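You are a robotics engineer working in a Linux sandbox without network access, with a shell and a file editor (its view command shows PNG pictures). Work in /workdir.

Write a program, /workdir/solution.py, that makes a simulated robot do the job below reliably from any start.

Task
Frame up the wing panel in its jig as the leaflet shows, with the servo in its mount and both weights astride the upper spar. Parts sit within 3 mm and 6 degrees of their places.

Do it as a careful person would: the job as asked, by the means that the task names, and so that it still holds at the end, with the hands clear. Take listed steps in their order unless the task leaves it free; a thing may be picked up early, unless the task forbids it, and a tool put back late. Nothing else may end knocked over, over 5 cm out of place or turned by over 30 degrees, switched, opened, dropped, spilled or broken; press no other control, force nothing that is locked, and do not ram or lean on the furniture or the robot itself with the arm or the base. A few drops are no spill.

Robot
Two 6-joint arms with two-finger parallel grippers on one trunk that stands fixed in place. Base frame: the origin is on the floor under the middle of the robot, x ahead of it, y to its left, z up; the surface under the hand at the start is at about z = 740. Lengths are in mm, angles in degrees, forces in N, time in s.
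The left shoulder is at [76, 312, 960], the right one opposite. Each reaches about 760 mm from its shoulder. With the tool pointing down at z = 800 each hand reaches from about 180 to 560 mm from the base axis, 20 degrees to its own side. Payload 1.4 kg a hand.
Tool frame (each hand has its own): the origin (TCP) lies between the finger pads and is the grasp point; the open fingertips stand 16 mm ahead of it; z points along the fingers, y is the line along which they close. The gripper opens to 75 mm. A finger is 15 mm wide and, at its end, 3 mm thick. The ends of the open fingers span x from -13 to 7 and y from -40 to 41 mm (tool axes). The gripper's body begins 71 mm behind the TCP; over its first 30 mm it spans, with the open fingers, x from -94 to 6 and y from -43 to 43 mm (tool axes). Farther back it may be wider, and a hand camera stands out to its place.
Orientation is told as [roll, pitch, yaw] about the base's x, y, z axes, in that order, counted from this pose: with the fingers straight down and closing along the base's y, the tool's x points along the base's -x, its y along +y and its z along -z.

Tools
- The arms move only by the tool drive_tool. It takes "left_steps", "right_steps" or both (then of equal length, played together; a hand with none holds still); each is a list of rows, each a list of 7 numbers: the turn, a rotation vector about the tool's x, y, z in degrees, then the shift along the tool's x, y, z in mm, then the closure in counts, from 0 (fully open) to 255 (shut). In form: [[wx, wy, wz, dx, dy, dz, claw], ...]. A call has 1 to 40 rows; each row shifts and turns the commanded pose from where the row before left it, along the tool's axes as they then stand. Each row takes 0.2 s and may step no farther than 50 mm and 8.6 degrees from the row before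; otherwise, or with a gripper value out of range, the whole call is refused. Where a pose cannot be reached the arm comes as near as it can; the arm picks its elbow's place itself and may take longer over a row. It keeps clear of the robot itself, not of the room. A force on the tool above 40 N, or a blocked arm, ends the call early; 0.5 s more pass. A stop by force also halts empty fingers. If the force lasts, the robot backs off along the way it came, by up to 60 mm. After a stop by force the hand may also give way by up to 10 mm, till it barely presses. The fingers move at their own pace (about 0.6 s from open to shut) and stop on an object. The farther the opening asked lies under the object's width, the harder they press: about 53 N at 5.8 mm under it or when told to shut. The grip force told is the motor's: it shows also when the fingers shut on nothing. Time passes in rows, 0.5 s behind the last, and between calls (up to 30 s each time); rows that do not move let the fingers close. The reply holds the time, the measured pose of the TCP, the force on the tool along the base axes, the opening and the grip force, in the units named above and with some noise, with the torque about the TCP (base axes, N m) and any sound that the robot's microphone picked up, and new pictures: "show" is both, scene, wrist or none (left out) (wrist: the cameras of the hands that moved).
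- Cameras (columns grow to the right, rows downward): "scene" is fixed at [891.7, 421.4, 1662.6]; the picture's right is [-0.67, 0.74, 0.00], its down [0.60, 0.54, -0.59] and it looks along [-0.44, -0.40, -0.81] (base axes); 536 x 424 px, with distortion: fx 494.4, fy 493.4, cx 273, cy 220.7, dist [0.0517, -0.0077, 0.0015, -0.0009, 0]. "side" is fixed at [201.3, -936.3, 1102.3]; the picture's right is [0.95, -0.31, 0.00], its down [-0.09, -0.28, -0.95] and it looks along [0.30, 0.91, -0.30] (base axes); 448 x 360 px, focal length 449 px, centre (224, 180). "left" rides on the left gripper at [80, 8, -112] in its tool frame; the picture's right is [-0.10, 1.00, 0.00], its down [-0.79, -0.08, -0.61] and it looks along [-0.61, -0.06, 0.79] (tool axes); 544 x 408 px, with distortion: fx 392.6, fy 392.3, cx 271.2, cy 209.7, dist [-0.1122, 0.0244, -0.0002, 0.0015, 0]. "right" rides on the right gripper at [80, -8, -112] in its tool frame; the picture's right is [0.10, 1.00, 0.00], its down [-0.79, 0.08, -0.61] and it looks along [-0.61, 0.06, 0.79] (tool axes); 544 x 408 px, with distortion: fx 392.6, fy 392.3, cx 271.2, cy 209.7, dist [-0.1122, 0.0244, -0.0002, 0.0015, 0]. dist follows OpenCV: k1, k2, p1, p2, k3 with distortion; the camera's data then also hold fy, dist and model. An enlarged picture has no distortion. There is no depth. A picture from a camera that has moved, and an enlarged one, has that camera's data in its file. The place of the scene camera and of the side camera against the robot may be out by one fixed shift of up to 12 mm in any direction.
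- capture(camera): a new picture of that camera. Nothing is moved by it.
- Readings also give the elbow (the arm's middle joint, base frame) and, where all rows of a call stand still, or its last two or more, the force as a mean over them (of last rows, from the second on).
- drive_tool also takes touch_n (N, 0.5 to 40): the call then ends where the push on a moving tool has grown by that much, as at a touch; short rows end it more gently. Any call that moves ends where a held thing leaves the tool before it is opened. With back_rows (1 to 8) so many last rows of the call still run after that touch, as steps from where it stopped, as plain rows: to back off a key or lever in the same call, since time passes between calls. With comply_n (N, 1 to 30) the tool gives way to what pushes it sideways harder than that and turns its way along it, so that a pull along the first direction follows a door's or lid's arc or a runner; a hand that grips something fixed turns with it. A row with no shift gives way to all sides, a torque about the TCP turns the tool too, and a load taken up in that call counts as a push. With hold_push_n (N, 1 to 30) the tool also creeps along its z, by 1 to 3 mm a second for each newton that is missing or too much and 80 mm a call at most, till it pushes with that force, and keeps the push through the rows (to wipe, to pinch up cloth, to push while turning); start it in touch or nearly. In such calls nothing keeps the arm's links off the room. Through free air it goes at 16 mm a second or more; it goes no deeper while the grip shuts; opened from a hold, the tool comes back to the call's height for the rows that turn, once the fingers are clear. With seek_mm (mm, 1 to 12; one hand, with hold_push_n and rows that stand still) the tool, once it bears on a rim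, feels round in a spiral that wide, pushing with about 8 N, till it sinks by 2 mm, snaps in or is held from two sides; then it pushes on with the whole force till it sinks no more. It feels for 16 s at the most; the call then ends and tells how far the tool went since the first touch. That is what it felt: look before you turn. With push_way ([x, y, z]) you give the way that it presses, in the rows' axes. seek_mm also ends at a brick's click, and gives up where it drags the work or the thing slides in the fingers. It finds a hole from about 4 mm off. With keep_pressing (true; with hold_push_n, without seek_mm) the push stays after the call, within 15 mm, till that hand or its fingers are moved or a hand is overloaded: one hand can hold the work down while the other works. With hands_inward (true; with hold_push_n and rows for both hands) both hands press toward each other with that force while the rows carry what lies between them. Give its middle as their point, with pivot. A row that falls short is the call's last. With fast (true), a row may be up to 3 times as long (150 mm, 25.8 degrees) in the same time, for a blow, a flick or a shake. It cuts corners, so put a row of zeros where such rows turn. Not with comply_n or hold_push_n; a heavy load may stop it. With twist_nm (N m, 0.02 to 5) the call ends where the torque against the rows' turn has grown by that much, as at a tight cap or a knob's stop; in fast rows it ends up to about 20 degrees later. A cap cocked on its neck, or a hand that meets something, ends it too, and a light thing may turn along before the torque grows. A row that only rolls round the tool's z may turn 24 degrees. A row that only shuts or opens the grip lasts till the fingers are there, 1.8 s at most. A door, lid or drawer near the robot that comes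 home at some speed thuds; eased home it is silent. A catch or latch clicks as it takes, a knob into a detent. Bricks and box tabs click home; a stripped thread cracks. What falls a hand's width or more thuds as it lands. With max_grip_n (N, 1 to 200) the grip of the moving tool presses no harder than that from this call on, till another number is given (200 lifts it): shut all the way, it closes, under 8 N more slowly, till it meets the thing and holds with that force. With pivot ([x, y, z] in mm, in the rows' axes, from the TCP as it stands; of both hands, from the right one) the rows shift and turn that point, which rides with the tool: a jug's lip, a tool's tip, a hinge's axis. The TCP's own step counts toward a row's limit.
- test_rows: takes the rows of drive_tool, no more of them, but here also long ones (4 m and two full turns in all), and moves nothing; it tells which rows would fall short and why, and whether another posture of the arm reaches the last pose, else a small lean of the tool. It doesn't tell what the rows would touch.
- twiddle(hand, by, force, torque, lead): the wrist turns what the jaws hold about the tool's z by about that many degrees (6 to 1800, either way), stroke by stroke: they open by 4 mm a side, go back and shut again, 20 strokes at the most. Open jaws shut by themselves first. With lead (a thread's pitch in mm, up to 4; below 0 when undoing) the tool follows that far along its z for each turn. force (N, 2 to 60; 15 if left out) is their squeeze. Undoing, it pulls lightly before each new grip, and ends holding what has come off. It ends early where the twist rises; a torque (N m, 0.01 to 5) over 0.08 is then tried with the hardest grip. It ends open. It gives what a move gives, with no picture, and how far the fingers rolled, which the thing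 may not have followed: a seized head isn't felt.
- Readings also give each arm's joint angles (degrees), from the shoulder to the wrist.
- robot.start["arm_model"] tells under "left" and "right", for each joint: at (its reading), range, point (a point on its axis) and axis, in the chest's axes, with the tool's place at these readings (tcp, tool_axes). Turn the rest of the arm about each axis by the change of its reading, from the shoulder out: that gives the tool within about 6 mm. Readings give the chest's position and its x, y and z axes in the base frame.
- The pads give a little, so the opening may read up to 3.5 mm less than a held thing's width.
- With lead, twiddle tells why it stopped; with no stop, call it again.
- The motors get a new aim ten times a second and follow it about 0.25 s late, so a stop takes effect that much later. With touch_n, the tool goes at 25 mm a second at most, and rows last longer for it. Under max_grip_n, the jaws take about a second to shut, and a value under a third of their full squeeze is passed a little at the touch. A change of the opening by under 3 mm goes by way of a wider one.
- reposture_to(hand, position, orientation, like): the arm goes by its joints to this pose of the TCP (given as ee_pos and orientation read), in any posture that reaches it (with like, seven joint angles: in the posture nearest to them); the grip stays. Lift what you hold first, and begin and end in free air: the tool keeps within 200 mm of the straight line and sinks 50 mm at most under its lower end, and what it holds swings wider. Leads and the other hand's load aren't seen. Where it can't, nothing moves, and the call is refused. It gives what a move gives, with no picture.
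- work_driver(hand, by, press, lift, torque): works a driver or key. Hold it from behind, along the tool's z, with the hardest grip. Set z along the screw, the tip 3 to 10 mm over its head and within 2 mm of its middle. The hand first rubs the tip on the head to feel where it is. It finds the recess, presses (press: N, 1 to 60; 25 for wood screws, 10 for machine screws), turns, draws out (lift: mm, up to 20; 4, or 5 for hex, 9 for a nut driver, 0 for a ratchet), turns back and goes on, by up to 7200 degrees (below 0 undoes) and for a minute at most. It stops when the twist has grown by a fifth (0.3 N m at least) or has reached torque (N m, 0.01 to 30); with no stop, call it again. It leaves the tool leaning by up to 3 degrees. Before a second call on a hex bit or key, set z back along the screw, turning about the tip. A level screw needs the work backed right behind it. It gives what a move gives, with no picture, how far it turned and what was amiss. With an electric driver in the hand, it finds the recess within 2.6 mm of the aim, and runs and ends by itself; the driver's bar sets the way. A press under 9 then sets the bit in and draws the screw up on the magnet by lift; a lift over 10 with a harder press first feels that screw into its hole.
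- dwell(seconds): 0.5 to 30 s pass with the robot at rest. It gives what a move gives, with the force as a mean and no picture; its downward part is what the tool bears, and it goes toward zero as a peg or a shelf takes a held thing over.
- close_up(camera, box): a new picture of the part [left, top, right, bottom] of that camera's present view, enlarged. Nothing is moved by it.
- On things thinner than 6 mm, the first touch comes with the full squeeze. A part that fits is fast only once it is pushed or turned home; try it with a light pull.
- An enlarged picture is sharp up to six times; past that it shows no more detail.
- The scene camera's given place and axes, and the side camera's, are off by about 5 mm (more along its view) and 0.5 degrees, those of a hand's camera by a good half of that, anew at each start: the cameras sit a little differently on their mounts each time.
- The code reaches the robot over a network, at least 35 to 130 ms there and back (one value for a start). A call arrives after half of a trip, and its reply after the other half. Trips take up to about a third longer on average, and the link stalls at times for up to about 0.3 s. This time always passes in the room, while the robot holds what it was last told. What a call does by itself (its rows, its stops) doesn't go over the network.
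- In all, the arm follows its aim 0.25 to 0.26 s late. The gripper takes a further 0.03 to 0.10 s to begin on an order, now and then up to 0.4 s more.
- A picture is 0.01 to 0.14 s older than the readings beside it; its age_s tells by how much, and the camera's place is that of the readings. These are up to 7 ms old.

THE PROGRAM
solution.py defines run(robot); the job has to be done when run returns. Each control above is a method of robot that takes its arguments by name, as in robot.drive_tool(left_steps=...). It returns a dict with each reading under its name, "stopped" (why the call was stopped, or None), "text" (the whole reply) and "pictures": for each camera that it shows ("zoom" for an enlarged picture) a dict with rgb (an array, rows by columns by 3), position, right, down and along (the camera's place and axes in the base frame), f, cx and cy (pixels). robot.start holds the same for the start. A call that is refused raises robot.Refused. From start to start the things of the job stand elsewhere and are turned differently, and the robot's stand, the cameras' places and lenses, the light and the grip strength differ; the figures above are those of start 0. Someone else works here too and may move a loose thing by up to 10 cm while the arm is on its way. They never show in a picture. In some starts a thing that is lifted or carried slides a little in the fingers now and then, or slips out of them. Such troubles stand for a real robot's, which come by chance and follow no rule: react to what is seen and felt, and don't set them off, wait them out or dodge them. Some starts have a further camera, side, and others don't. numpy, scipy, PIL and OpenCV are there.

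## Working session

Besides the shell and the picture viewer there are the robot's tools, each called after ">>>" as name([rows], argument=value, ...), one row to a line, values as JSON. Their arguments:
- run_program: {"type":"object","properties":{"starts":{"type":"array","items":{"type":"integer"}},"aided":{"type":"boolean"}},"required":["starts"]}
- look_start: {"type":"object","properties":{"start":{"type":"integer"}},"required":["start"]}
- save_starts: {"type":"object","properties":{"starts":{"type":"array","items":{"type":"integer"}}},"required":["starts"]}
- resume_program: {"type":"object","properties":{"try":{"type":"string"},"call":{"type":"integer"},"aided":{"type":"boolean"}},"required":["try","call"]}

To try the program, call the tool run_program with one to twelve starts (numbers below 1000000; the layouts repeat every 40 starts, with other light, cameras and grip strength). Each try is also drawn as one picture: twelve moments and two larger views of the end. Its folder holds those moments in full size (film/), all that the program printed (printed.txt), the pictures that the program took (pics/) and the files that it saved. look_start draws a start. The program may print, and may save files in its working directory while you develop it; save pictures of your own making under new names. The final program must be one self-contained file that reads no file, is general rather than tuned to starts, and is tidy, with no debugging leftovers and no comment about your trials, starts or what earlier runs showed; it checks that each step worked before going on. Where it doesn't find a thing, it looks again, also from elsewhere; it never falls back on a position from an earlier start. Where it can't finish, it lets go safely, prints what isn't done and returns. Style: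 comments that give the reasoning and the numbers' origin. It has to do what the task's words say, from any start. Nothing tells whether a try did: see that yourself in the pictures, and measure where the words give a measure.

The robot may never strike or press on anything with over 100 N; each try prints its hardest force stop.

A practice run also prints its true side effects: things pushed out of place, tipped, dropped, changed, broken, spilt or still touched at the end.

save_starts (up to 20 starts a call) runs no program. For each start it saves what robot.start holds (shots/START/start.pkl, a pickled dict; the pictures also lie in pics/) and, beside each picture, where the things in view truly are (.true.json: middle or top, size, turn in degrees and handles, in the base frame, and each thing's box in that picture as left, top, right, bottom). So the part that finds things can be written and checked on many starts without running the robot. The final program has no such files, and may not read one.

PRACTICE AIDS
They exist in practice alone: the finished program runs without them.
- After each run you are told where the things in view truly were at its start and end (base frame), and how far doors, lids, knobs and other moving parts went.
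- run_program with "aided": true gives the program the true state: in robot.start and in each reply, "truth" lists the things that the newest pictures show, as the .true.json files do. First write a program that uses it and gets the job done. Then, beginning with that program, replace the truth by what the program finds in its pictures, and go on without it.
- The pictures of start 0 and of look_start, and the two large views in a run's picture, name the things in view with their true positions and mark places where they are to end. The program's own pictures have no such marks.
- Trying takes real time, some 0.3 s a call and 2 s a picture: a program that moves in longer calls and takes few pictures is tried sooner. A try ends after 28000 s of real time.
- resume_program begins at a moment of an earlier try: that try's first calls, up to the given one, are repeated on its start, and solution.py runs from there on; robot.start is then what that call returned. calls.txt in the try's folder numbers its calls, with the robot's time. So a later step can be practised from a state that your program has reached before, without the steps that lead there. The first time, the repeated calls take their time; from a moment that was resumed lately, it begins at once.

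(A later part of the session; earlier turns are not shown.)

```bash
cd /workdir && wc -l src/*.py && ls dev && ls runs | tail -20
```

```text
     9 src/00_head.py
    94 src/10_geometry.py
   430 src/20_vision.py
   113 src/30_models.py
   120 src/35_kinds.py
   139 src/40_chain.py
   215 src/50_arm.py
   322 src/60_cell.py
   283 src/65_finding.py
   184 src/70_planning.py
   122 src/80_handling.py
   172 src/90_job.py
  2203 total
alib.py
build.py
crop.py
dv.py
ev_across.py
exp_cal.py
exp_dither.py
exp_glide.py
exp_jit.py
exp_meas.py
exp_prof.py
exp_ramp.py
exp_survey.py
fake.py
fitarm.py
fitarm2.py
fitbench.py
fitfinger.py
fitjig.py
fitrib.py
fitservo.py
fitsmall.py
fitstrip.py
hook.py
hyst.py
lg.sh
mc.py
ov.py
plan.py
probe_chest.py
replay.py
rl.py
show.py
sm.sh
src_020
src_022
src_024
src_025
src_026
src_old
sub.py
t1.py
tident.py
tplan.py
tsweep.py
v0.py
why.py
xlib.py
024_start12
024_start13
024_start16
024_start3
024_start8
025_start10
026_start40
026_start41
026_start42
026_start43
026_start44
026_start45
026_start46
026_start47
026_start48
026_start49
026_start50
026_start51
fake0
fake1
```

```bash
cd /workdir && cat src/00_head.py src/10_geometry.py src/20_vision.py
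```

```text
"""Frames up a model wing panel in its jig, in the order of the leaflet."""
from functools import reduce
from itertools import product

import cv2
import numpy as np
from scipy.spatial.transform import Rotation


# ======================================================================================
# Poses.  A pose is a 4x4 matrix in mm; a twist is (turn vector in rad, shift in mm).
# ======================================================================================

DEG = np.pi / 180
UP = np.array([0., 0., 1.])
TOOL_DOWN = np.diag([-1., 1., -1.])      # the tool's axes at orientation [0, 0, 0]


def pose(R=None, p=(0, 0, 0)):
    T = np.eye(4)
    if R is not None:
        T[:3, :3] = R
    T[:3, 3] = p
    return T


def at(x=0., y=0., z=0., roll=0., pitch=0., yaw=0.):
    return pose(Rotation.from_euler('xyz', [roll, pitch, yaw], degrees=True).as_matrix(), (x, y, z))


def inv(T):
    return pose(T[:3, :3].T, -T[:3, :3].T @ T[:3, 3])


def apply(T, points):
    return np.asarray(points, float) @ T[:3, :3].T + T[:3, 3]


def turn(vector):
    return cv2.Rodrigues(np.asarray(vector, float))[0]


def turn_vector(R):
    return Rotation.from_matrix(R).as_rotvec()


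def from_twist(t):
    return pose(turn(t[:3]), t[3:])


def to_twist(T):
    return np.r_[turn_vector(T[:3, :3]), T[:3, 3]]


def cross_matrix(v):
    return np.array([[0, -v[2], v[1]], [v[2], 0, -v[0]], [-v[1], v[0], 0]])


def adjoint(T):
    """Carries a twist from the frame T into the frame that T is given in."""
    A = np.zeros((6, 6))
    A[:3, :3] = A[3:, 3:] = T[:3, :3]
    A[3:, :3] = cross_matrix(T[:3, 3]) @ T[:3, :3]
    return A


def spread(degrees, mm):
    """Covariance of a twist from its standard deviations (one number, or one per axis)."""
    return np.diag(np.r_[np.ones(3) * degrees * DEG, np.ones(3) * mm] ** 2)


def carried(T, cov):
    A = adjoint(T)
    return A @ cov @ A.T


def shifted(T, by):
    return pose(T[:3, :3], T[:3, 3] + by)


def swung(T, point, vector):
    """The pose turned about a point by a turn vector."""
    return at(*point) @ pose(turn(vector)) @ at(*-point) @ T


def heading(T):
    return np.degrees(np.arctan2(T[1, 0], T[0, 0]))


def tilt(T):
    return np.degrees(np.arccos(np.clip(T[2, 2], -1, 1)))


def long_axis(points):
    """The level direction in which points spread most."""
    return np.r_[np.linalg.svd(points[:, :2] - points[:, :2].mean(0), full_matrices=False)[2][0], 0]


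def gap(A, B):
    """Distance (mm) and angle (degrees) between two poses."""
    t = to_twist(inv(A) @ B)
    return np.linalg.norm(t[3:]), np.degrees(np.linalg.norm(t[:3]))

# ======================================================================================
# Seeing.  Every thing is a polyhedron.  It is drawn at its expected pose, the picture is
# searched across each drawn edge for a step of the expected colours, and the pose is
# moved until drawn and found edges agree.
# ======================================================================================

# Per paint: warmth = log(red / blue) and log brightness of a face turned upward.  Only
# their differences across an edge are used, so exposure and colour cast drop out.
PAINTS = dict(unknown=(0., 0.), plate=(-.15, -.45), mat=(-.05, -.1), blue=(-.9, -.45), spruce=(.6, .2),
              balsa=(.4, .35), brown=(.85, -.4), orange=(1.4, -.2), red=(1.2, -.45), brass=(1.2, .1),
              black=(0., -1.3), white=(0., .35), robot=(0., -1.4))
PAINT = {name: i for i, name in enumerate(PAINTS)}
PAINT_LOOK = np.array(list(PAINTS.values()))


class Solid:
    """Corners, faces (corner lists, anticlockwise from outside) and a paint for each face."""

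    rounding = 0.                          # mm by which rounded edges draw its outline in
    gloss = 0.                             # what an edge of unexpected colours counts for: faces may mirror the lamps

    def __init__(self, corners, faces, paints):
        self.corners, self.faces, self.paints = np.array(corners, float), faces, np.array(paints)
        normals, edges, waiting = [], [], {}
        for i, face in enumerate(faces):
            p = self.corners[face]
            n = np.cross(p - p[0], np.roll(p, -1, 0) - p[0]).sum(0)
            normals.append(n / max(np.linalg.norm(n), 1e-9))
            for a, b in zip(face, face[1:] + face[:1]):
                if (b, a) in waiting:
                    edges.append((a, b, i, waiting.pop((b, a))))
                else:
                    waiting[a, b] = i
        self.normals, self.edges = np.array(normals), np.array(edges)
        self.anchors = self.corners[[face[0] for face in faces]]
        longest = max(map(len, faces))
        self.padded = np.array([face + face[:1] * (longest - len(face)) for face in faces])

    def edge_points(self, spacing):
        return np.vstack([np.linspace(a, b, int(np.linalg.norm(b - a) / spacing) + 2)
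                          for a, b in self.corners[self.edges[:, :2]]])


def prism(outline, axis, low, high, paint):
    """An outline in the two other axes (in x, y, z order), drawn out along the given axis."""
    outline = np.array(outline, float)
    x, y = outline.T
    if (x @ np.roll(y, -1) > y @ np.roll(x, -1)) == (axis == 1):
        outline = outline[::-1]
    n = len(outline)
    corners = np.vstack([np.insert(outline, axis, end, 1) for end in (low, high)])
    faces = [list(range(n))[::-1], list(range(n, 2 * n))]
    faces += [[i, (i + 1) % n, (i + 1) % n + n, i + n] for i in range(n)]
    return Solid(corners, faces, [PAINT[paint]] * len(faces))


def loft(rings, paint):
    """A solid through a row of outlines that have the same number of corners."""
    n, corners = len(rings[0]), np.vstack(rings)
    faces = [list(range(n))[::-1], list(range(len(corners) - n, len(corners)))]
    faces += [[k + i, k + (i + 1) % n, k + (i + 1) % n + n, k + i + n]
              for k in range(0, len(corners) - n, n) for i in range(n)]
    solid = Solid(corners, faces, [PAINT[paint]] * len(faces))
    outward = solid.normals[0] @ (corners[0] - corners.mean(0)) > 0
    return solid if outward else Solid(corners, [face[::-1] for face in faces], solid.paints)


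def box(x, y, z, paint):
    return prism([(x[0], y[0]), (x[1], y[0]), (x[1], y[1]), (x[0], y[1])], 2, *z, paint)


def union(solids):
    corners, faces, paints = [], [], []
    for s in solids:
        faces += [[i + len(corners) for i in face] for face in s.faces]
        corners += list(s.corners)
        paints += list(s.paints)
    return Solid(corners, faces, paints)


def moved(solid, T):
    return Solid(apply(T, solid.corners), solid.faces, solid.paints)


class View:
    """An enlarged picture (those have no distortion) with its camera's data."""

    def __init__(self, picture):
        self.rgb = picture['rgb'].astype(np.float32)
        self.f, self.centre = picture['f'], np.array([picture['cx'], picture['cy']])
        self.height, self.width = self.rgb.shape[:2]
        axes = np.array([picture['right'], picture['down'], picture['along']]).T
        self.told = pose(Rotation.from_matrix(axes).as_matrix(), picture['position'])
        self.smooth = cv2.GaussianBlur(self.rgb, (0, 0), .7)

    def resized(self, size, scale, middle):
        """A blank square view that is scaled about a pixel of this one."""
        cx, cy = (self.centre - middle) * scale + size // 2
        return View(dict(rgb=np.zeros((size, size, 3)), f=self.f * scale, cx=cx, cy=cy, position=self.told[:3, 3],
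                         right=self.told[:3, 0], down=self.told[:3, 1], along=self.told[:3, 2]))

    def project(self, points):
        """Pixels of points in the camera's frame."""
        return points[..., :2] / np.maximum(points[..., 2:], 1e-3) * self.f + self.centre

    def rays(self, pixels):
        flat = (np.asarray(pixels, float) - self.centre) / self.f
        return np.concatenate([flat, np.ones_like(flat[..., :1])], -1)

    def hues(self):
        """log(red / green), log(blue / green) and brightness, with the grey surroundings made neutral."""
        rgb = self.smooth + 12
        hues = np.log(rgb[..., ::2] / rgb[..., 1:2])
        some, grey = hues[::4, ::4][rgb[::4, ::4, 1] > 70], np.zeros(2)
        for _ in range(4):
            weight = np.exp(-((some - grey) ** 2).sum(1) / .03)
            grey = weight @ some / (weight.sum() + 1e-9)
        return hues[..., 0] - grey[0], hues[..., 1] - grey[1], self.smooth.mean(2)

    def colours(self, pixels):
        pixels = pixels.astype(np.float32)
        return cv2.remap(self.smooth, pixels[..., 0], pixels[..., 1], cv2.INTER_CUBIC,
                         borderMode=cv2.BORDER_REPLICATE)


def warmth_and_light(rgb):
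    rgb = np.maximum(rgb, 0) + 12          # the offset keeps the grain of dark pixels out
    return np.stack([np.log(rgb[..., 0] / rgb[..., 2]), np.log(rgb.mean(-1))], -1)


def clip_near(p, near=15.):
    """The part of a polygon that lies in front of the camera."""
    kept = []
    for a, b in zip(p, np.roll(p, -1, 0)):
        if a[2] >= near:
            kept.append(a)
        if (a[2] >= near) != (b[2] >= near):
            kept.append(a + (b - a) * (near - a[2]) / (b[2] - a[2]))
    return np.array(kept)


class Drawing:
    """Depth-buffer drawing of (solid, pose in the camera's frame) pairs, over a backdrop if one is given."""

    def __init__(self, view, things, up, backdrop=None):
        shape, self.view, self.up = (view.height, view.width), view, up
        if backdrop is None:
            self.nearness, self.face = np.zeros(shape, np.float32), np.zeros(shape, np.int32)     # nearness: 1 / depth
            looks, paints = [np.zeros((1, 2))], [[PAINT['unknown']]]
        else:
            self.nearness, self.face = backdrop.nearness.copy(), backdrop.face.copy()
            looks, paints = [backdrop.looks], [backdrop.paints]
        columns = ((np.arange(view.width) - view.centre[0]) / view.f).astype(np.float32)
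        rows = ((np.arange(view.height) - view.centre[1]) / view.f).astype(np.float32)[:, None]
        first = self.first = len(looks[0])      # faces from this number on are not the backdrop's
        for solid, T in things:
            corners, normals = apply(T, solid.corners), solid.normals @ T[:3, :3].T
            offsets = (apply(T, solid.anchors) * normals).sum(1)
            pixels = view.project(corners)
            spans = pixels[solid.padded]
            in_view = (spans.max(1) > 0).all(1) & (spans.min(1) < shape[::-1]).all(1)
            for i in np.flatnonzero((offsets < -1e-3) & in_view):
                face = solid.faces[i]
                outline = pixels[face]
                if corners[face, 2].min() < 15:
                    cut = clip_near(corners[face])
                    if len(cut) < 3:
                        continue
                    outline = view.project(cut)
                x0, y0 = np.maximum(outline.min(0), 0).astype(int)
                x1, y1 = np.minimum(outline.max(0) + 2, shape[::-1]).astype(int)
                if x1 <= x0 or y1 <= y0:
                    continue
                inside = np.zeros((y1 - y0, x1 - x0), np.uint8)
                cv2.fillPoly(inside, [np.round((outline - (x0, y0)) * 8).astype(np.int32)], 1, shift=3)
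                a, b, c = normals[i] / offsets[i]
                nearness = np.minimum(a * columns[x0:x1] + (b * rows[y0:y1] + c),
                                      1 / max(corners[face, 2].min(), 15))
                front = (inside > 0) & (nearness > self.nearness[y0:y1, x0:x1])
                self.nearness[y0:y1, x0:x1][front] = nearness[front]
                self.face[y0:y1, x0:x1][front] = first + i
            look = PAINT_LOOK[solid.paints].copy()
            look[:, 1] -= .55 * (1 - np.maximum(normals @ up, 0))     # upright faces get less light
            looks.append(look)
            paints.append(solid.paints)
            first += len(look)
        self.looks, self.paints = np.concatenate(looks), np.concatenate(paints)
        self.paint = self.paints[self.face]


class Edges:
    """Points on a solid's visible edges, each with the colour steps found across it."""

    CANDIDATES = 3

    def __init__(self, view, drawing, solid, T, reach=0, spacing=5, margin=5):
        self.view, self.T = view, T
        self.sample(view, drawing, solid, T, spacing, margin)
        if reach and len(self.points):
            self.search(view, int(np.ceil(reach)), solid.gloss)
            self.offset += (self.outward * solid.rounding * view.f / self.points[:, 2])[:, None]

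    def sample(self, view, drawing, solid, T, spacing, margin):
        corners, normals = apply(T, solid.corners), solid.normals @ T[:3, :3].T
        facing = (apply(T, solid.anchors) * normals).sum(1) < 0
        e = solid.edges[facing[solid.edges[:, 2]] | facing[solid.edges[:, 3]]]
        a, b = corners[e[:, 0]], corners[e[:, 1]]
        depth = np.maximum((a[:, 2] + b[:, 2]) / 2, 60)
        length = np.minimum(np.linalg.norm(b - a, axis=1) * view.f / depth,
                            np.linalg.norm(view.project(b) - view.project(a), axis=1))
        count = np.where(length > 4, np.maximum(length // spacing, 1), 0).astype(int)
        which = np.repeat(np.arange(len(e)), count)
        share = (np.arange(len(which)) - np.repeat(np.cumsum(count) - count, count) + 1) / (count[which] + 1)
        points = a[which] + (b - a)[which] * share[:, None]
        pixels = view.project(points)
        along = view.project(points + (b - a)[which] * 1e-3) - pixels
        along /= np.maximum(np.linalg.norm(along, axis=1, keepdims=True), 1e-12)
        across = along[:, ::-1] * (-1, 1)
        keep = (points[:, 2] > 20) & (pixels > 5).all(1) & (pixels < (view.width - 6, view.height - 6)).all(1)
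        keep = np.flatnonzero(keep)
        sides = [tuple(np.round(pixels[keep] + across[keep] * s).astype(int).T[::-1]) for s in (-1.8, 0, 1.8)]
        in_front = 1 / np.maximum(drawing.nearness[sides[1]], 1e-9) > points[keep, 2] * (1 - 4 / view.f) - .5
        by_robot = grown(drawing.paint == PAINT['robot'], margin)
        step = drawing.looks[drawing.face[sides[2]]] - drawing.looks[drawing.face[sides[0]]]
        step /= (.25, .6)                  # how much each of the two varies within one paint
        good = in_front & (np.linalg.norm(step, axis=1) > .75) & ~by_robot[sides[1]]
        keep = keep[good]
        own = [(drawing.face[side] >= drawing.first) * 1. for side in sides[::2]]
        self.step, self.edge, self.outward = step[good], which[keep], (own[0] - own[1])[good]
        self.points, self.pixels, self.across = points[keep], pixels[keep], across[keep]

    def search(self, view, reach, gloss):
        def contrast(change):
            return np.hypot(1.5 * (change[..., 0] - change[..., 2]), .7 * change.mean(2))

        offsets = np.arange(-reach - 3, reach + 4)
        line = self.pixels[:, None] + self.across[:, None] * offsets[:, None]
        sideways = self.across[:, None, ::-1] * (-1, 1)
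        lines = [view.colours(line + sideways * s) for s in (-1.2, 0, 1.2)]
        rgb = sum(lines) / 3
        look = warmth_and_light(rgb) / (.25, .6)
        found = look[:, 5:-1] - look[:, 1:-5]
        match = (found * self.step[:, None]).sum(2) / (self.step ** 2).sum(1)[:, None]
        blown = np.clip((rgb.max(2) - 230) / 15, 0, 1)      # glare takes the warmth out of pale wood
        match += .5 * np.maximum((blown[:, 5:-1] - blown[:, 1:-5]) * np.clip(2 * self.step[:, 1:], -1, 1), 0)
        strength = contrast(rgb[:, 3:-1] - rgb[:, 1:-3])
        before, here, after = strength[:, :-2], strength[:, 1:-1], strength[:, 2:]
        inside = ((line[:, 3:-3] > 2) & (line[:, 3:-3] < (view.width - 3, view.height - 3))).all(2)
        expected = np.clip((match - .15) / .4, 0, 1) * np.clip(here / 14, 0, 1)
        parallel = np.clip((here - 2 * contrast(lines[2] - lines[0])[:, 3:-3] - 6) / 12, 0, 1)
        score = ((here >= before) & (here > after) & inside) * np.maximum(expected, gloss * parallel)
        peak = offsets[3:-3] + .5 * (before - after) / np.minimum(before - 2 * here + after, -1e-6)
        best = np.argsort(-score + 1e-3 * abs(offsets[3:-3]), 1)[:, :self.CANDIDATES]
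        self.score = np.take_along_axis(score, best, 1)
        self.offset = np.where(self.score > 0, np.take_along_axis(peak, best, 1), 1e3)

    def jacobian(self):
        """Pixels across each edge for a twist of the solid in its own frame."""
        p, n = self.points, self.across
        g = np.c_[n, -(n * p[:, :2]).sum(1) / p[:, 2]] * (self.view.f / p[:, 2:])
        return np.c_[np.cross(p, g), g] @ adjoint(self.T)

    def noise(self, found):
        """Covariance (pixels) of the found offsets.

        Errors along one edge go together, most of all where a corner is rounded between two faces.
        Bright faces bleed into dark ones, and the model may be a little too thick or thin: without
        these two, a thin part's width would pass for its distance.
        """
        edge, outward, darkward = self.edge[found], self.outward[found], np.sign(self.step[found, 1])
        per_mm = self.view.f / self.points[found, 2]
        along_edge = np.hypot(.2, np.where(outward == 0, .25, .06) * per_mm)
        return (.45 ** 2 * np.eye(len(edge)) + np.outer(along_edge, along_edge) * (edge == edge[:, None])
                + .25 ** 2 * np.outer(darkward, darkward) + .08 ** 2 * np.outer(outward * per_mm, outward * per_mm))

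    def weigh(self, moves, blur):
        """For expected moves across the edges: each point's weight, found offset and likelihood."""
        near = self.score * np.exp(-.5 * np.minimum(((self.offset - moves[..., None]) / blur) ** 2, 60))
        total = near.sum(-1)
        offset = (near * self.offset).sum(-1) / np.maximum(total, 1e-12)
        return total / (total + .15), offset, np.log1p(near.max(-1) / .15)


class Sighting:
    """A fitted pose, the covariance of its twist, and the share and count of edge points found."""

    def __init__(self, T, cov, share=0., count=0, information=None):
        self.T, self.cov, self.share, self.count = T, cov, share, count
        self.information = np.zeros((6, 6)) if information is None else information

    def good(self, share=.5, count=25):
        return self.share >= share and self.count >= count

    def merit(self, miss=1):
        """Edge points found, less so much for each one missed."""
        return self.count * (1 + miss - miss / max(self.share, .05))


def track(backdrop, solid, T, cov):
    """Fits the pose (in the camera's frame) of a solid expected at T with twist covariance cov.

    The backdrop is the drawing of all else that is in view.
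    """
    view, expected, stiffness, reach = backdrop.view, T, np.linalg.inv(cov), None
    result = Sighting(T, cov)
    for stage in range(3):
        drawing = Drawing(view, [(solid, T)], backdrop.up, backdrop)
        if reach is None:
            edges = Edges(view, drawing, solid, T)
            if len(edges.points) < 8:
                return result
            J = edges.jacobian()
            reach = np.clip(2.8 * np.sqrt(np.percentile(((J @ cov) * J).sum(1), 90)), 4, 45)
        edges = Edges(view, drawing, solid, T, reach)
        if len(edges.points) < 8:
            return result
        J, prior = edges.jacobian(), to_twist(inv(T) @ expected)
        # While it searches, all the points together count as 60 independent ones at most.
        worth = min(.5, 60 / len(J))
        twists = np.zeros((1, 6))
        if reach > 5:                      # a wide search has false minima: start from many poses
            draws = np.random.default_rng(0).normal(size=(int(4 * reach), 6))
            twists = np.vstack([twists, draws @ np.linalg.cholesky(cov).T * (1.2 if stage == 0 else .1)])
        pairs = (J[:, :, None] * J[:, None]).reshape(-1, 36)
        for blur in np.geomspace(np.clip(reach / 4, 1.5, 7), .7, 9):
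            weight, offset, fit = edges.weigh(twists @ J.T, blur)
            weight = weight * worth / (.6 * blur) ** 2
            information = (weight @ pairs).reshape(-1, 6, 6)
            twists = np.linalg.solve(information + stiffness,
                                     ((weight * offset) @ J + stiffness @ prior)[..., None])[..., 0]
            if len(twists) > 8:
                merit = fit.sum(1) * worth - .5 * (((twists - prior) @ stiffness) * (twists - prior)).sum(1)
                twists = twists[np.argsort(-merit)[:max(8, int(.6 * len(twists)))]]
        weight, offset, fit = edges.weigh(twists @ J.T, 1.)
        merit = fit.sum(1) * worth - .5 * (((twists - prior) @ stiffness) * (twists - prior)).sum(1)
        best = np.argmax(merit)
        found = weight[best] > .5
        trust = np.linalg.solve(edges.noise(found), J[found]).T
        information = trust @ J[found]
        twist = np.linalg.solve(information + stiffness, trust @ offset[best, found] + stiffness @ prior)
        T, move = T @ from_twist(twist), abs(J @ twist).max()
        result = Sighting(T, np.linalg.inv(information + stiffness), found.mean(), found.sum(), information)
        result.edges, result.found = edges, found
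        if move < 1.5:
            break
        reach = np.clip(move / 3, 4, 8)
    return result


def grown(mask, pixels):
    return cv2.dilate(mask.astype(np.uint8), np.ones((2 * pixels + 1, 2 * pixels + 1))) > 0


def blobs(mask, smallest):
    """The pixels (column, row) of each connected patch of a mask."""
    count, labels, stats, _ = cv2.connectedComponentsWithStats(mask.astype(np.uint8))
    return [np.argwhere(labels == i)[:, ::-1] for i in range(1, count) if stats[i, cv2.CC_STAT_AREA] >= smallest]


def edge_maps(look):
    """For each of 8 directions, how clearly the (warmth, light) picture steps that way at each pixel."""
    dx, dy = (cv2.Sobel((look / (.25, .6)).astype(np.float32), -1, *way) / 4 for way in ((1, 0), (0, 1)))
    doubled = ((dx + 1j * dy) ** 2).sum(2)      # doubling the angle drops the step's sign
    size = np.sqrt(abs(doubled))
    return np.array([np.clip(size / .6, 0, 1) * np.maximum(np.cos(np.angle(doubled) - k * np.pi / 4), 0) ** 2
                     for k in range(8)], np.float32)


def sweep(backdrop, solid, poses, coloured):
    """Slides the solid across the picture from each of some poses that share a middle: a coarse but wide search.

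    Gives (score, pose) pairs.  Edges count unless the backdrop explains them, and so do coloured pixels inside.
    """
    view, middle = backdrop.view, apply(poses[0], (solid.corners.min(0) + solid.corners.max(0)) / 2)
    half, reach, per_mm = 40, 45, 1.3      # pixels of the reduced picture: room for the solid, and for sliding it
    scale, centre, size = per_mm * middle[2] / view.f, view.project(middle), 2 * (half + reach) + 1

    def reduced(image):
        image = cv2.GaussianBlur(image.astype(np.float32), (0, 0), .4 / scale)
        return cv2.warpAffine(image, np.c_[np.eye(2) * scale, half + reach - centre * scale], (size, size),
                              borderMode=cv2.BORDER_REPLICATE)

    seen, known = edge_maps(warmth_and_light(reduced(view.rgb))), edge_maps(reduced(backdrop.looks[backdrop.face]))
    maps = [cv2.GaussianBlur(cv2.dilate(new * (1 - .7 * cv2.dilate(old, np.ones((7, 7)))), np.ones((3, 3))), (0, 0), .8)
            for new, old in zip(seen, known)]
    windows = np.lib.stride_tricks.sliding_window_view(np.array(maps + [reduced(coloured)]), (2 * reach + 1,) * 2, (1, 2))
    small, scored = view.resized(2 * half + 1, scale, centre), []
    for T in poses:
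        drawing = Drawing(small, [(solid, T)], backdrop.up)
        edges = Edges(small, drawing, solid, T, spacing=3)
        way = np.round(np.arctan2(edges.across[:, 1], edges.across[:, 0]) / np.pi * 8).astype(int) % 8
        column, row = edges.pixels.round().astype(int).T
        score = (windows[way, row, column] - .55).sum(0)
        row, column = 5 * np.array(np.nonzero(drawing.face[::5, ::5]))
        score += .5 * (windows[8, row, column] - .3).sum(0)
        best = np.array(np.unravel_index(score.argmax(), score.shape)[::-1]) - reach
        scored.append((score.max(), shifted(T, np.r_[best / per_mm, 0])))
    return scored


def match_spots(view, spots, points, T, cov):
    """Poses, best first, that lay a solid's points over spots in the picture: a coarse but wide search."""
    stiffness, blur = np.linalg.inv(cov), 7 * view.f / apply(T, points.mean(0))[2]     # 7 mm in pixels

    def pair(P, blur):
        misses = spots[:, None] - view.project(apply(P, points))
        nearest = (misses ** 2).sum(2).argmin(1)
        misses = misses[np.arange(len(spots)), nearest]
        return nearest, misses, np.exp(-.5 * (misses ** 2).sum(1) / blur ** 2)

    draws = np.random.default_rng(0).normal(size=(1500, 6)) @ np.linalg.cholesky(cov).T
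    starts = sorted((T @ from_twist(t) for t in draws), key=lambda P: -pair(P, 1.5 * blur)[2].sum())
    found = []
    for P in starts[:60]:
        for width in blur * np.geomspace(1.5, .5, 7):
            nearest, misses, weight = pair(P, width)
            p = apply(P, points[nearest])
            J = []
            for n in np.eye(2):
                g = np.c_[np.tile(n, (len(p), 1)), -(p[:, :2] @ n) / p[:, 2]] * (view.f / p[:, 2:])
                J.append(np.c_[np.cross(p, g), g] @ adjoint(P))
            J, weight, prior = np.vstack(J), np.tile(weight, 2) / width ** 2, to_twist(inv(P) @ T)
            P = P @ from_twist(np.linalg.solve((J.T * weight) @ J + stiffness,
                                               (J.T * weight) @ misses.T.ravel() + stiffness @ prior))
        found.append((pair(P, blur / 2)[2].sum() - .1 * prior @ stiffness @ prior, P))
    distinct = []
    for _, P in sorted(found, key=lambda item: -item[0]):
        if all(gap(P, other)[0] > 15 for other in distinct):
            distinct.append(P)
    return distinct[:3]
```

```bash
cd /workdir && cat src/30_models.py src/35_kinds.py src/40_chain.py
```

```text
# ======================================================================================
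# Models, measured from close-ups.  The jig's frame has its origin on the plate under the
# middle of the fifth rib, x along the chord toward the trailing edge, y toward the root.
# Each part is drawn as it lies in the finished panel, with its origin on its underside.
# ======================================================================================

SLOTS = 152 - 38. * np.arange(9)         # y of the nine ribs, from the root
SPAR_X, CARBON_X = -25., (-55., 32.)
MAT_Z, TABLE_Z = -14., -26.
TABLE_X, TABLE_Y = (-240., 175.), (-680., 640.)      # up to the leaflet, and to the wall at the root end
RACK_X, RACK_SLOTS = 35., 201 + 28. * np.arange(9)     # the rack for ribs, on the mat beyond the root
LANE_X, LANE_Z, LANES = -35., -2., (-222., -259., -296., -333., -370., -414.)      # the rack for strips
HALF_SPAN, FENCE_TOP = 156., 26.


def clip(middle, inner, height):
    """The outlines of a clip's two jaws; their chamfers take a part that is up to 1.6 mm off."""
    jaw = (inner, 0), (inner + 5, 0), (inner + 5, height), (inner + 1.2, height), (inner, height - 2.5)
    return [[(middle + s * across, z) for across, z in jaw] for s in (-1, 1)]


def rib_clips(y, paint):
    return [prism(jaw, 0, x - 6, x + 6, paint) for jaw in clip(y, 2.4, 7.6) for x in (-43, 55)]


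def jig_solid():
    """The jig and the two racks that are fixed beside it."""
    pieces = [box((-102, 122), (-175, 175), (MAT_Z, 0), 'plate'), box((-90, 110), (164.7, 172), (0, .1), 'red')]
    pieces += [jaw for y in SLOTS for jaw in rib_clips(y, 'blue')]
    pieces += [prism(jaw, 1, y - 6, y + 6, 'blue') for jaw in clip(SPAR_X, 4.4, 5.5) for y in (133, -95)]
    for s in (-1, 1):
        pieces += [box(x, (95 * s - 12, 95 * s + 12), (0, 6), 'blue') for x in ((-93.8, -87.8), (101.8, 107.8))]
        fence = (156.8, 0), (164.7, 0), (164.7, FENCE_TOP), (158.9, FENCE_TOP), (156.8, 19)
        pieces.append(prism([(s * y, z) for y, z in fence], 0, -90, 110, 'spruce'))
        pieces.append(box((LANE_X + 100 * s - 6, LANE_X + 100 * s + 6), (-434, -205), (MAT_Z, LANE_Z), 'spruce'))
    pieces += [moved(jaw, at(RACK_X, 0, MAT_Z)) for y in RACK_SLOTS for jaw in rib_clips(y, 'spruce')]
    return union(pieces)


def mat_solid():
    mat = box((-200, 130), (-440, 450), (TABLE_Z, MAT_Z), 'brown')
    mat.paints[1] = PAINT['mat']
    return mat


RIB_TOP = np.array([(-75, 12.8), (-67, 18.7), (-58.4, 21.7), (-51.6, 24.3), (-40, 27.1), (-29.4, 27.6),
                    (-20.6, 27.6), (-5, 27), (15, 23.7), (28.6, 20.4), (35.4, 18.8), (75, 7.8)])
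NOTCH_FLOORS = {CARBON_X[0]: 17.2, SPAR_X: 20., CARBON_X[1]: 13.7}
RECESS_X, RECESS_FLOOR = 5., 18.         # the orange ribs' seat for the mount


def rib_height(x):
    return np.interp(x, *RIB_TOP.T)


def rib_solid(paint):
    """Every notch is 0.8 mm wider than what goes into it."""
    cuts = [(x, 4.4 if x == SPAR_X else 3.4, floor) for x, floor in NOTCH_FLOORS.items()]
    cuts += [(RECESS_X, 16.4, RECESS_FLOOR)] * (paint == 'orange')
    pieces = [[(x, z)] for x, z in RIB_TOP if all(abs(x - middle) > half + .1 for middle, half, _ in cuts)]
    for middle, half, floor in cuts:
        a, b = middle - half, middle + half
        pieces.append([(a, rib_height(a)), (a, floor), (b, floor), (b, rib_height(b))])
    under = [(75, 0), (SPAR_X + 4.4, 0), (SPAR_X + 4.4, 8.3), (SPAR_X - 4.4, 8.3), (SPAR_X - 4.4, 0), (-75, 0)]
    return prism(sum(sorted(pieces), []) + under, 1, -2, 2, paint)


def strip(outline, paint):
    return prism(outline, 1, -HALF_SPAN, HALF_SPAN, paint)


def mount_solid():
    """A flange 32 x 42 x 3 on a body 32 x 33 x 8, with a hole 12.8 x 23.8."""
    side = [(-16.5, 0), (16.5, 0), (16.5, 8), (21, 8), (21, 11), (-21, 11), (-21, 8), (-16.5, 8)]
    end = [(11.9, 0), (16.5, 0), (16.5, 8), (21, 8), (21, 11), (11.9, 11)]
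    return union([prism(side, 0, *x, 'red') for x in ((-16, -6.4), (6.4, 16))]
                 + [prism([(s * y, z) for y, z in end], 0, -6.4, 6.4, 'red') for s in (-1, 1)])


def servo_solid():
    """Body, two tabs, the label, and the hub toward -y with its white horn."""
    hub = [(5.5 * np.cos(a), 5.5 * np.sin(a) - 5.7) for a in np.arange(12) * 30 * DEG]
    return union([box((-6, 6), (-11.5, 11.5), (0, 22.3), 'black'), prism(hub, 2, 22.3, 25.5, 'black'),
                  box((-2, 2), (-8.1, 7.1), (25.5, 26.8), 'white'),
                  box((-6.05, -6), (-9.2, 9.2), (4, 10), 'spruce')]
                 + [box((-6, 6), y, (15.3, 16.8), 'black') for y in ((-16, -11.5), (11.5, 16))])


def weight_solid():
    outline = (-18, 0), (-5, 0), (-5, 10), (5, 10), (5, 0), (18, 0), (18, 26), (-18, 26)
    return prism(outline, 1, -13, 13, 'brass')


def fingers_solid(opening, paint='robot'):
    """The two fingers in the tool's frame: z, x from and to, and thickness, from the tip back."""
    rings = (16, -8, 5, 2.9), (-15.5, -29.5, 8.5, 6.1), (-57, -47, 9, 23)
    return union([loft([[(x, s * (opening / 2 + y), z) for x, y in ((b, 0), (b, t), (a, .8 * t), (a, 0))]
                        for z, a, b, t in rings], paint) for s in (-1, 1)])


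JIG, MAT = jig_solid(), mat_solid()
CLIPS = np.array([(x, y + s, 5) for y in SLOTS for x in (-43, 55) for s in (-5, 5)]
                 + [(SPAR_X + s, y, 4) for y in (133, -95) for s in (-7, 7)]
                 + [(x, y, 4) for x in (-91, 105) for y in (-95, 95)])      # middles of the blue pieces
CHEST_FRONT, CHEST_TOP = 155., 893.      # the plate that bears the shoulders, in the base frame
CHEST = box((-100, CHEST_FRONT + 15), (-465, 465), (825, CHEST_TOP + 5), 'robot')
WRIST = union([box((-50, 12), (-72, 72), (-100, -56), 'robot'), box((-94, -50), (-45, 45), (-100, -71), 'robot'),
               box((-80, -8), (-36, 36), (-270, -100), 'robot')])
FINGERTIP = at(-1.5, 0, 16)              # the middle of the fingers' ends in the tool's frame
FINGER_POINTS = fingers_solid(1e-3).edge_points(1.5)
BODY_POINTS = union([WRIST, box((70, 106), (-22, 22), (-141, -105), 'robot')]).edge_points(25)     # with the camera
HAND_OUTLINE = np.vstack([fingers_solid(40).corners, BODY_POINTS])


# ======================================================================================
# The kinds of parts: how each may be gripped, and how it may lie.
# ======================================================================================

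class Grasp:
    """The tool's pose in a part's frame, the width between the pads, and how second-rate it is."""

    def __init__(self, tool, width, cost):
        self.tool, self.width, self.cost = tool, width, cost

    def fits(self, opening):
        """The pads give, so the opening may read up to 3.5 mm too little."""
        return max(self.width - 4, 2) < opening < self.width + 2


def pinches(point, axis, width, cost, leans=range(-45, 46, 15), beyond=0.):
    """Grasps that close on a point along one of the part's axes, with the fingertips so far beyond it."""
    across = at(*point) @ dict(x=at(yaw=90), y=at(), z=at(roll=90))[axis]
    return [Grasp(across @ at(yaw=flip) @ at(pitch=lean) @ pose(TOOL_DOWN) @ at(z=beyond) @ inv(FINGERTIP),
                  width, cost + (min(abs(lean), 45) / 30) ** 2 * .6) for flip in (0, 180) for lean in leans]


class Kind:
    """hue: the name of its colour test.  reversible: it fits either way round.  kg: what the arm has to bear."""

    def __init__(self, name, solid, hue, grasps, reversible=False, kg=0., rounding=0., gloss=0.):
        self.name, self.solid, self.hue, self.reversible, self.kg = name, solid, hue, reversible, kg
        self.grasps, solid.rounding, solid.gloss = sorted(grasps, key=lambda grasp: grasp.cost), rounding, gloss
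        low, high = solid.corners.min(0), solid.corners.max(0)
        self.size, self.middle = high - low, (high + low) / 2
        self.corners = box(*zip(low, high), 'unknown').corners
        self.outline, self.surface = box(*zip(low, high), 'unknown').edge_points(20), solid.edge_points(self.size.max() / 150 + 1)
        self.guided = self.corners[:4]     # the points that meet the guides

    def differ(self, A, B, mm, degrees):
        """Whether two poses of such a part are further apart than this."""
        return (np.linalg.norm(apply(A, self.middle) - apply(B, self.middle)) > mm
                or min(gap(A @ at(yaw=yaw), B)[1] for yaw in {0, 180 * self.reversible}) > degrees)


class Rib(Kind):
    LYING = spread([2.5, .2, .5], [1.5, .5, .2])     # its play in a pair of clips
    SEATED = spread([2, .1, .3], [.5, .3, .15])      # and over the lower spar
    ASKEW = spread([6, 3, 2], [3, 2, 3])             # how far off it may be if it has not gone in
    GUESSED, GUESSES = spread(5, 4), 10              # how far off a guess from its outline is, and how many to try
    WEIGHTS = 1., .7                                 # how much a miss in x and y matters as it goes in
    SWING = 1.5                                      # degrees that move its far end across its guide
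    RESTS = at(), at(roll=90), at(roll=-90)
    SKEW = .2                                        # degrees by which it may lie askew between the pads

    def __init__(self, paint):
        # Held ahead of its middle, the nose is in the camera's view.  Beside a fence the grip must be shallow.
        grasps = [grasp for x, far in ((-28, 0), (-12, .3)) for z in (14, 17, 20, 23)
                  for grasp in pinches((x, 0, z), 'y', 4, far + ((z - 14) / 7) ** 2, range(-45, 16, 15))]
        super().__init__(paint + ' rib', rib_solid(paint), 'wood', grasps)
        self.guided = np.array([(-43., 0, 0), (55, 0, 0)])


class Strip(Kind):
    LYING = spread([.1, .5, .5], [1.5, 1.5, .3])
    SEATED = spread([.05, .5, .15], [.5, .6, .2])
    ASKEW = spread([1.2, 6, 1], 3)
    GUESSED, GUESSES = spread([.5, 2, 1.5], [3, 8, 1]), 6
    WEIGHTS = 1., .8
    SWING = .7
    RESTS = at(),
    SKEW = .5

    def __init__(self, name, outline, paint, shoulder, reversible=False):
        """shoulder: the height under which the pads must get on both sides, or the strip is squeezed out."""
        width, grasps = np.ptp(np.array(outline)[:, 0]), []
        for y, low, lean in product((-95, -57, -19, 19, 57, 95), (-4.5, -2, .1, 1.2, 3), range(-45, 46, 15)):
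            z = low + 6.5 * abs(np.sin(lean * DEG))      # low is the height of the fingers' lower corner
            bite = shoulder - (low + z) / 2
            if bite > 1:                   # the fingers go down between two ribs
                grasps += pinches((0, y, z), 'x', width, (y / 65) ** 2 + 5 / bite ** 2 + .15 * (z + 2), [lean])
        super().__init__(name, prism(outline, 1, -HALF_SPAN, HALF_SPAN, paint), 'dark' if paint == 'black' else 'wood',
                         grasps, reversible)


class Block(Kind):
    LYING = spread(1.5, 1.)
    SEATED = spread([.7, .7, 2], [.7, 1.2, .3])
    ASKEW = spread(6, 3.5)
    GUESSED, GUESSES = spread(6, 1.5), 10
    WEIGHTS = 1., 1.
    SWING = 3.
    RESTS = at(), at(pitch=90), at(pitch=-90), at(roll=90), at(roll=-90), at(roll=180)
    SKEW = 1.


def block_pinches(width, axis, points, beyonds):
    """Grasps from all round at (point, cost) pairs and (depth, cost) pairs; those in between serve in tight spots."""
    return [grasp for (point, cost), (beyond, more), odd in product(points, beyonds, (0, 1))
            for grasp in pinches(point, axis, width, cost + more + odd, range(5 * odd - 180, 180, 10), beyond)]


BALSA_RIB, BROWN_RIB, ORANGE_RIB = Rib('balsa'), Rib('brown'), Rib('orange')
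SPRUCE_SPAR = Strip('spruce spar', [(-4, 0), (4, 0), (4, 8), (-4, 8)], 'spruce', 8, reversible=True)
CARBON_SPAR = Strip('carbon spar', [(-3, 0), (3, 0), (3, 6), (-3, 6)], 'black', 6, reversible=True)
LEADING_EDGE = Strip('leading edge', [(-4, 0), (6, 0), (6, 12.6), (0, 10.2), (-4, 7.2), (-6, 3.5)], 'balsa', 3.5)
TRAILING_EDGE = Strip('trailing edge', [(-13, 0), (13, 0), (13, 1.8), (-13, 7.8)], 'balsa', 1.8)
# Grasps off the middle, and those from top to bottom, serve for a part that leans on the mat's edge or has fallen over.
MOUNT = Block('mount', mount_solid(), 'red', reversible=True, gloss=.45, grasps=(
    block_pinches(32, 'x', [((0, 0, 7), 0), ((0, -10, 7), 1.5), ((0, 10, 7), 1.5)], [(4, 0), (1, .7)])
    + block_pinches(42, 'y', [((0, 0, 9.5), 1), ((-9, 0, 9.5), 2.5), ((9, 0, 9.5), 2.5)], [(4, 0)])))
# In its mount the servo can only be held above its tabs.
SERVO = Block('servo', servo_solid(), 'dark', rounding=.3, gloss=.45, grasps=(
    [grasp for beyond, cost in ((9, 0), (3, .5), (1.5, 1.5)) for grasp in pinches((0, 0, 20), 'x', 12, cost, beyond=beyond)]
    + block_pinches(12, 'x', [((0, 0, 12), .5)], [(3, 0)])
    + block_pinches(32, 'y', [((0, 0, 16), 1), ((-4, 0, 16), 2), ((4, 0, 16), 2)], [(3.5, 0), (1.5, 3)])
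    + block_pinches(26.8, 'z', [((0, -2, 13.4), 3)], [(2, 0)])))
WEIGHT = Block('weight', weight_solid(), 'brass', reversible=True, kg=.19, rounding=.25, gloss=.45, grasps=(
    block_pinches(36, 'x', [((0, 0, 15), 0)], [(3, 0), (-3, 1.5)])
    + block_pinches(26, 'y', [((0, 0, 18), .3), ((-8, 0, 18), 2), ((8, 0, 18), 2)], [(4, 0)])
    + block_pinches(26, 'z', [((-11, 0, 13), 3), ((11, 0, 13), 3)], [(3, 0), (-3, 1.5)])))
KIT = {BALSA_RIB: 5, BROWN_RIB: 2, ORANGE_RIB: 2, SPRUCE_SPAR: 2, CARBON_SPAR: 2, LEADING_EDGE: 1, TRAILING_EDGE: 1,
       MOUNT: 1, SERVO: 1, WEIGHT: 2}

# ======================================================================================
# Kinematics, and a filter that learns where the hands truly are from pictures of the jig.
# ======================================================================================

JOINTS = [0, 1, 3, 4, 5, 6]              # the readings' third entry is no joint


class Chain:
    """An arm's kinematics in the base frame, from robot.start['arm_model']; angles in degrees."""

    MASSES = np.array([1.5, 1., .5, .4, .7])      # kg, upper arm to gripper; only ratios matter

    def __init__(self, model, chest):
        self.zero = np.array(model['at'])[JOINTS]
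        self.low, self.high = np.array(model['range'])[JOINTS].T
        self.points = np.array(model['point'])[JOINTS] + chest
        self.axes = np.array(model['axis'])[JOINTS]
        self.axes /= np.linalg.norm(self.axes, axis=1, keepdims=True)
        self.tool = pose(Rotation.from_matrix(np.array(model['tool_axes']).T).as_matrix(), model['tcp'] + chest)

    def forward(self, q):
        """The tool's pose, and a point on and the direction of each joint's axis."""
        R, p = np.eye(3), np.zeros(3)
        points, axes = np.zeros((6, 3)), np.zeros((6, 3))
        for i, (point, axis) in enumerate(zip(self.points, self.axes)):
            points[i], axes[i] = R @ point + p, R @ axis
            R = R @ turn(axis * (q[i] - self.zero[i]) * DEG)
            p = points[i] - R @ point
        return pose(R, p) @ self.tool, points, axes

    def pose(self, q):
        return self.forward(q)[0]

    def jacobian(self, q):
        """The tool's pose and its twist (in its own frame) per degree of each joint."""
        T, points, axes = self.forward(q)
        R = T[:3, :3]
        return T, np.vstack([(axes @ R).T, (np.cross(axes, T[:3, 3] - points) @ R).T]) * DEG

    def torques(self, q):
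        """Gravity's torque on each joint in N m; the joints give way in proportion to it."""
        T, points, axes = self.forward(q)
        middles = np.vstack([(points[1:4] + points[2:5]) / 2, points[5], apply(T, (-44, 0, -95))])
        torques = np.zeros(6)
        for j in range(1, 5):
            moment = self.MASSES[j - 1:] @ (middles[j - 1:] - points[j])
            torques[j] = (axes[j, 1] * moment[0] - axes[j, 0] * moment[1]) * 9.81e-3
        return torques

    def guess(self, T):
        """An elbow-up posture that faces the pose, to start the solver from."""
        q = np.array([self.zero[0], 30., 85., 60., 90., 0.])
        wrist = apply(T, (-44, 0, -165)) - self.points[0]
        now = self.points[3] - self.points[0]
        q[0] += self.axes[0, 2] * np.degrees(np.arctan2(wrist[1], wrist[0]) - np.arctan2(now[1], now[0]))
        left = self.pose(q)[:3, :3].T @ T[:3, :3]
        sense = (self.tool[:3, :3].T @ self.axes[5])[2]
        q[5] = np.sign(sense) * np.degrees(np.arctan2(left[1, 0] - left[0, 1], left[0, 0] + left[1, 1]))
        return q

    def solve(self, T, q=None):
        """The joints that come nearest to a pose, and how far off (mm) that leaves the tool."""
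        q = self.guess(T) if q is None else np.array(q, float)
        lever = np.array([200., 200., 200., 1., 1., 1.])
        for _ in range(25):
            now, J = self.jacobian(q)
            miss, J = to_twist(inv(now) @ T) * lever, J * lever[:, None]
            if np.linalg.norm(miss) < .005:
                break
            step = np.linalg.solve(J.T @ J + .002 * np.eye(6), J.T @ miss)
            q = np.clip(q + step * min(1, 20 / max(abs(step).max(), 1e-9)), self.low, self.high)
            q[2] = max(q[2], 18)           # the elbow is straight at 14 degrees
        return q, np.linalg.norm(miss)

    def ease(self, q):
        """Degrees left to the nearest joint limit or to a nearly straight elbow."""
        return min((q - self.low).min(), (self.high - q).min(), (q[2] - 28) / 2)


class Calibration:
    """Kalman filter for the jig's place and each arm's errors.

    true joint = reading + offset + flex * gravity torque + slack.  Slack stands for play and
    whatever else the model lacks: it is forgotten as the joints move on.  The camera sits on
    the hand with an error of its own.
    """

    OFFSET, FLEX, SLACK, MOUNT = (np.arange(6) + 6 * k for k in range(4))
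    SLACK_DEGREES = np.array([.15, .15, .2, .2, .12, .12])

    def __init__(self):
        self.jig = at(470, -85, 766)       # in the base frame; the search begins in the middle of the arms' reach
        self.first = {'left': 6, 'right': 30}
        # Sizes of the errors: from the robot's description; flex in degrees per N m, as fitted.
        arm = np.r_[1.5, 1.5, 2., 2., 2., 2.5, 1e-3, .1, .15, .4, .6, 1e-3, self.SLACK_DEGREES,
                    [.35 * DEG] * 3, [2.] * 3]
        self.cov = np.diag(np.r_[.05 * DEG, .05 * DEG, 3 * DEG, 50, 60, 2, arm, arm] ** 2)
        self.state = np.zeros(54)
        for first in self.first.values():
            self.state[first + self.FLEX] = 0, .05, .4, .45, .8, 0

    def part(self, side, which):
        return self.state[self.first[side] + which]

    def true_joints(self, side, chain, q):
        return (q + self.part(side, self.OFFSET) + self.part(side, self.SLACK)
                + self.part(side, self.FLEX) * chain.torques(q))

    def drift(self, side, travel):
        """Lets the slack fade after the joints have moved by so many degrees."""
        i = self.first[side] + self.SLACK
        keep = np.exp(-travel / 25 - .25 * min(travel, 1.))
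        self.state[i] *= keep
        self.cov[i] *= keep
        self.cov[:, i] *= keep
        self.cov[i, i] += (1 - keep ** 2) * self.SLACK_DEGREES ** 2

    def camera(self, side, chain, mount, q):
        """The camera's pose in the jig's frame, and its twist per unit of the state."""
        tool, J = chain.jacobian(self.true_joints(side, chain, q))
        mount = mount @ from_twist(self.part(side, self.MOUNT))
        T, J = inv(self.jig) @ tool @ mount, adjoint(inv(mount)) @ J
        H, first = np.zeros((6, 54)), self.first[side]
        H[:, :6] = -adjoint(inv(T))
        H[:, first + self.OFFSET] = H[:, first + self.SLACK] = J
        H[:, first + self.FLEX] = J * chain.torques(q)
        H[:, first + self.MOUNT] = np.eye(6)
        return T, H

    def update(self, H, miss, information):
        """Takes in a measured twist; its information matrix may be singular."""
        gain = self.cov @ H.T @ np.linalg.solve(np.eye(6) + information @ H @ self.cov @ H.T, information)
        self.state += gain @ miss
        self.cov -= gain @ H @ self.cov
        self.cov = (self.cov + self.cov.T) / 2
        self.jig = self.jig @ from_twist(self.state[:6])
        self.state[:6] = 0
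```

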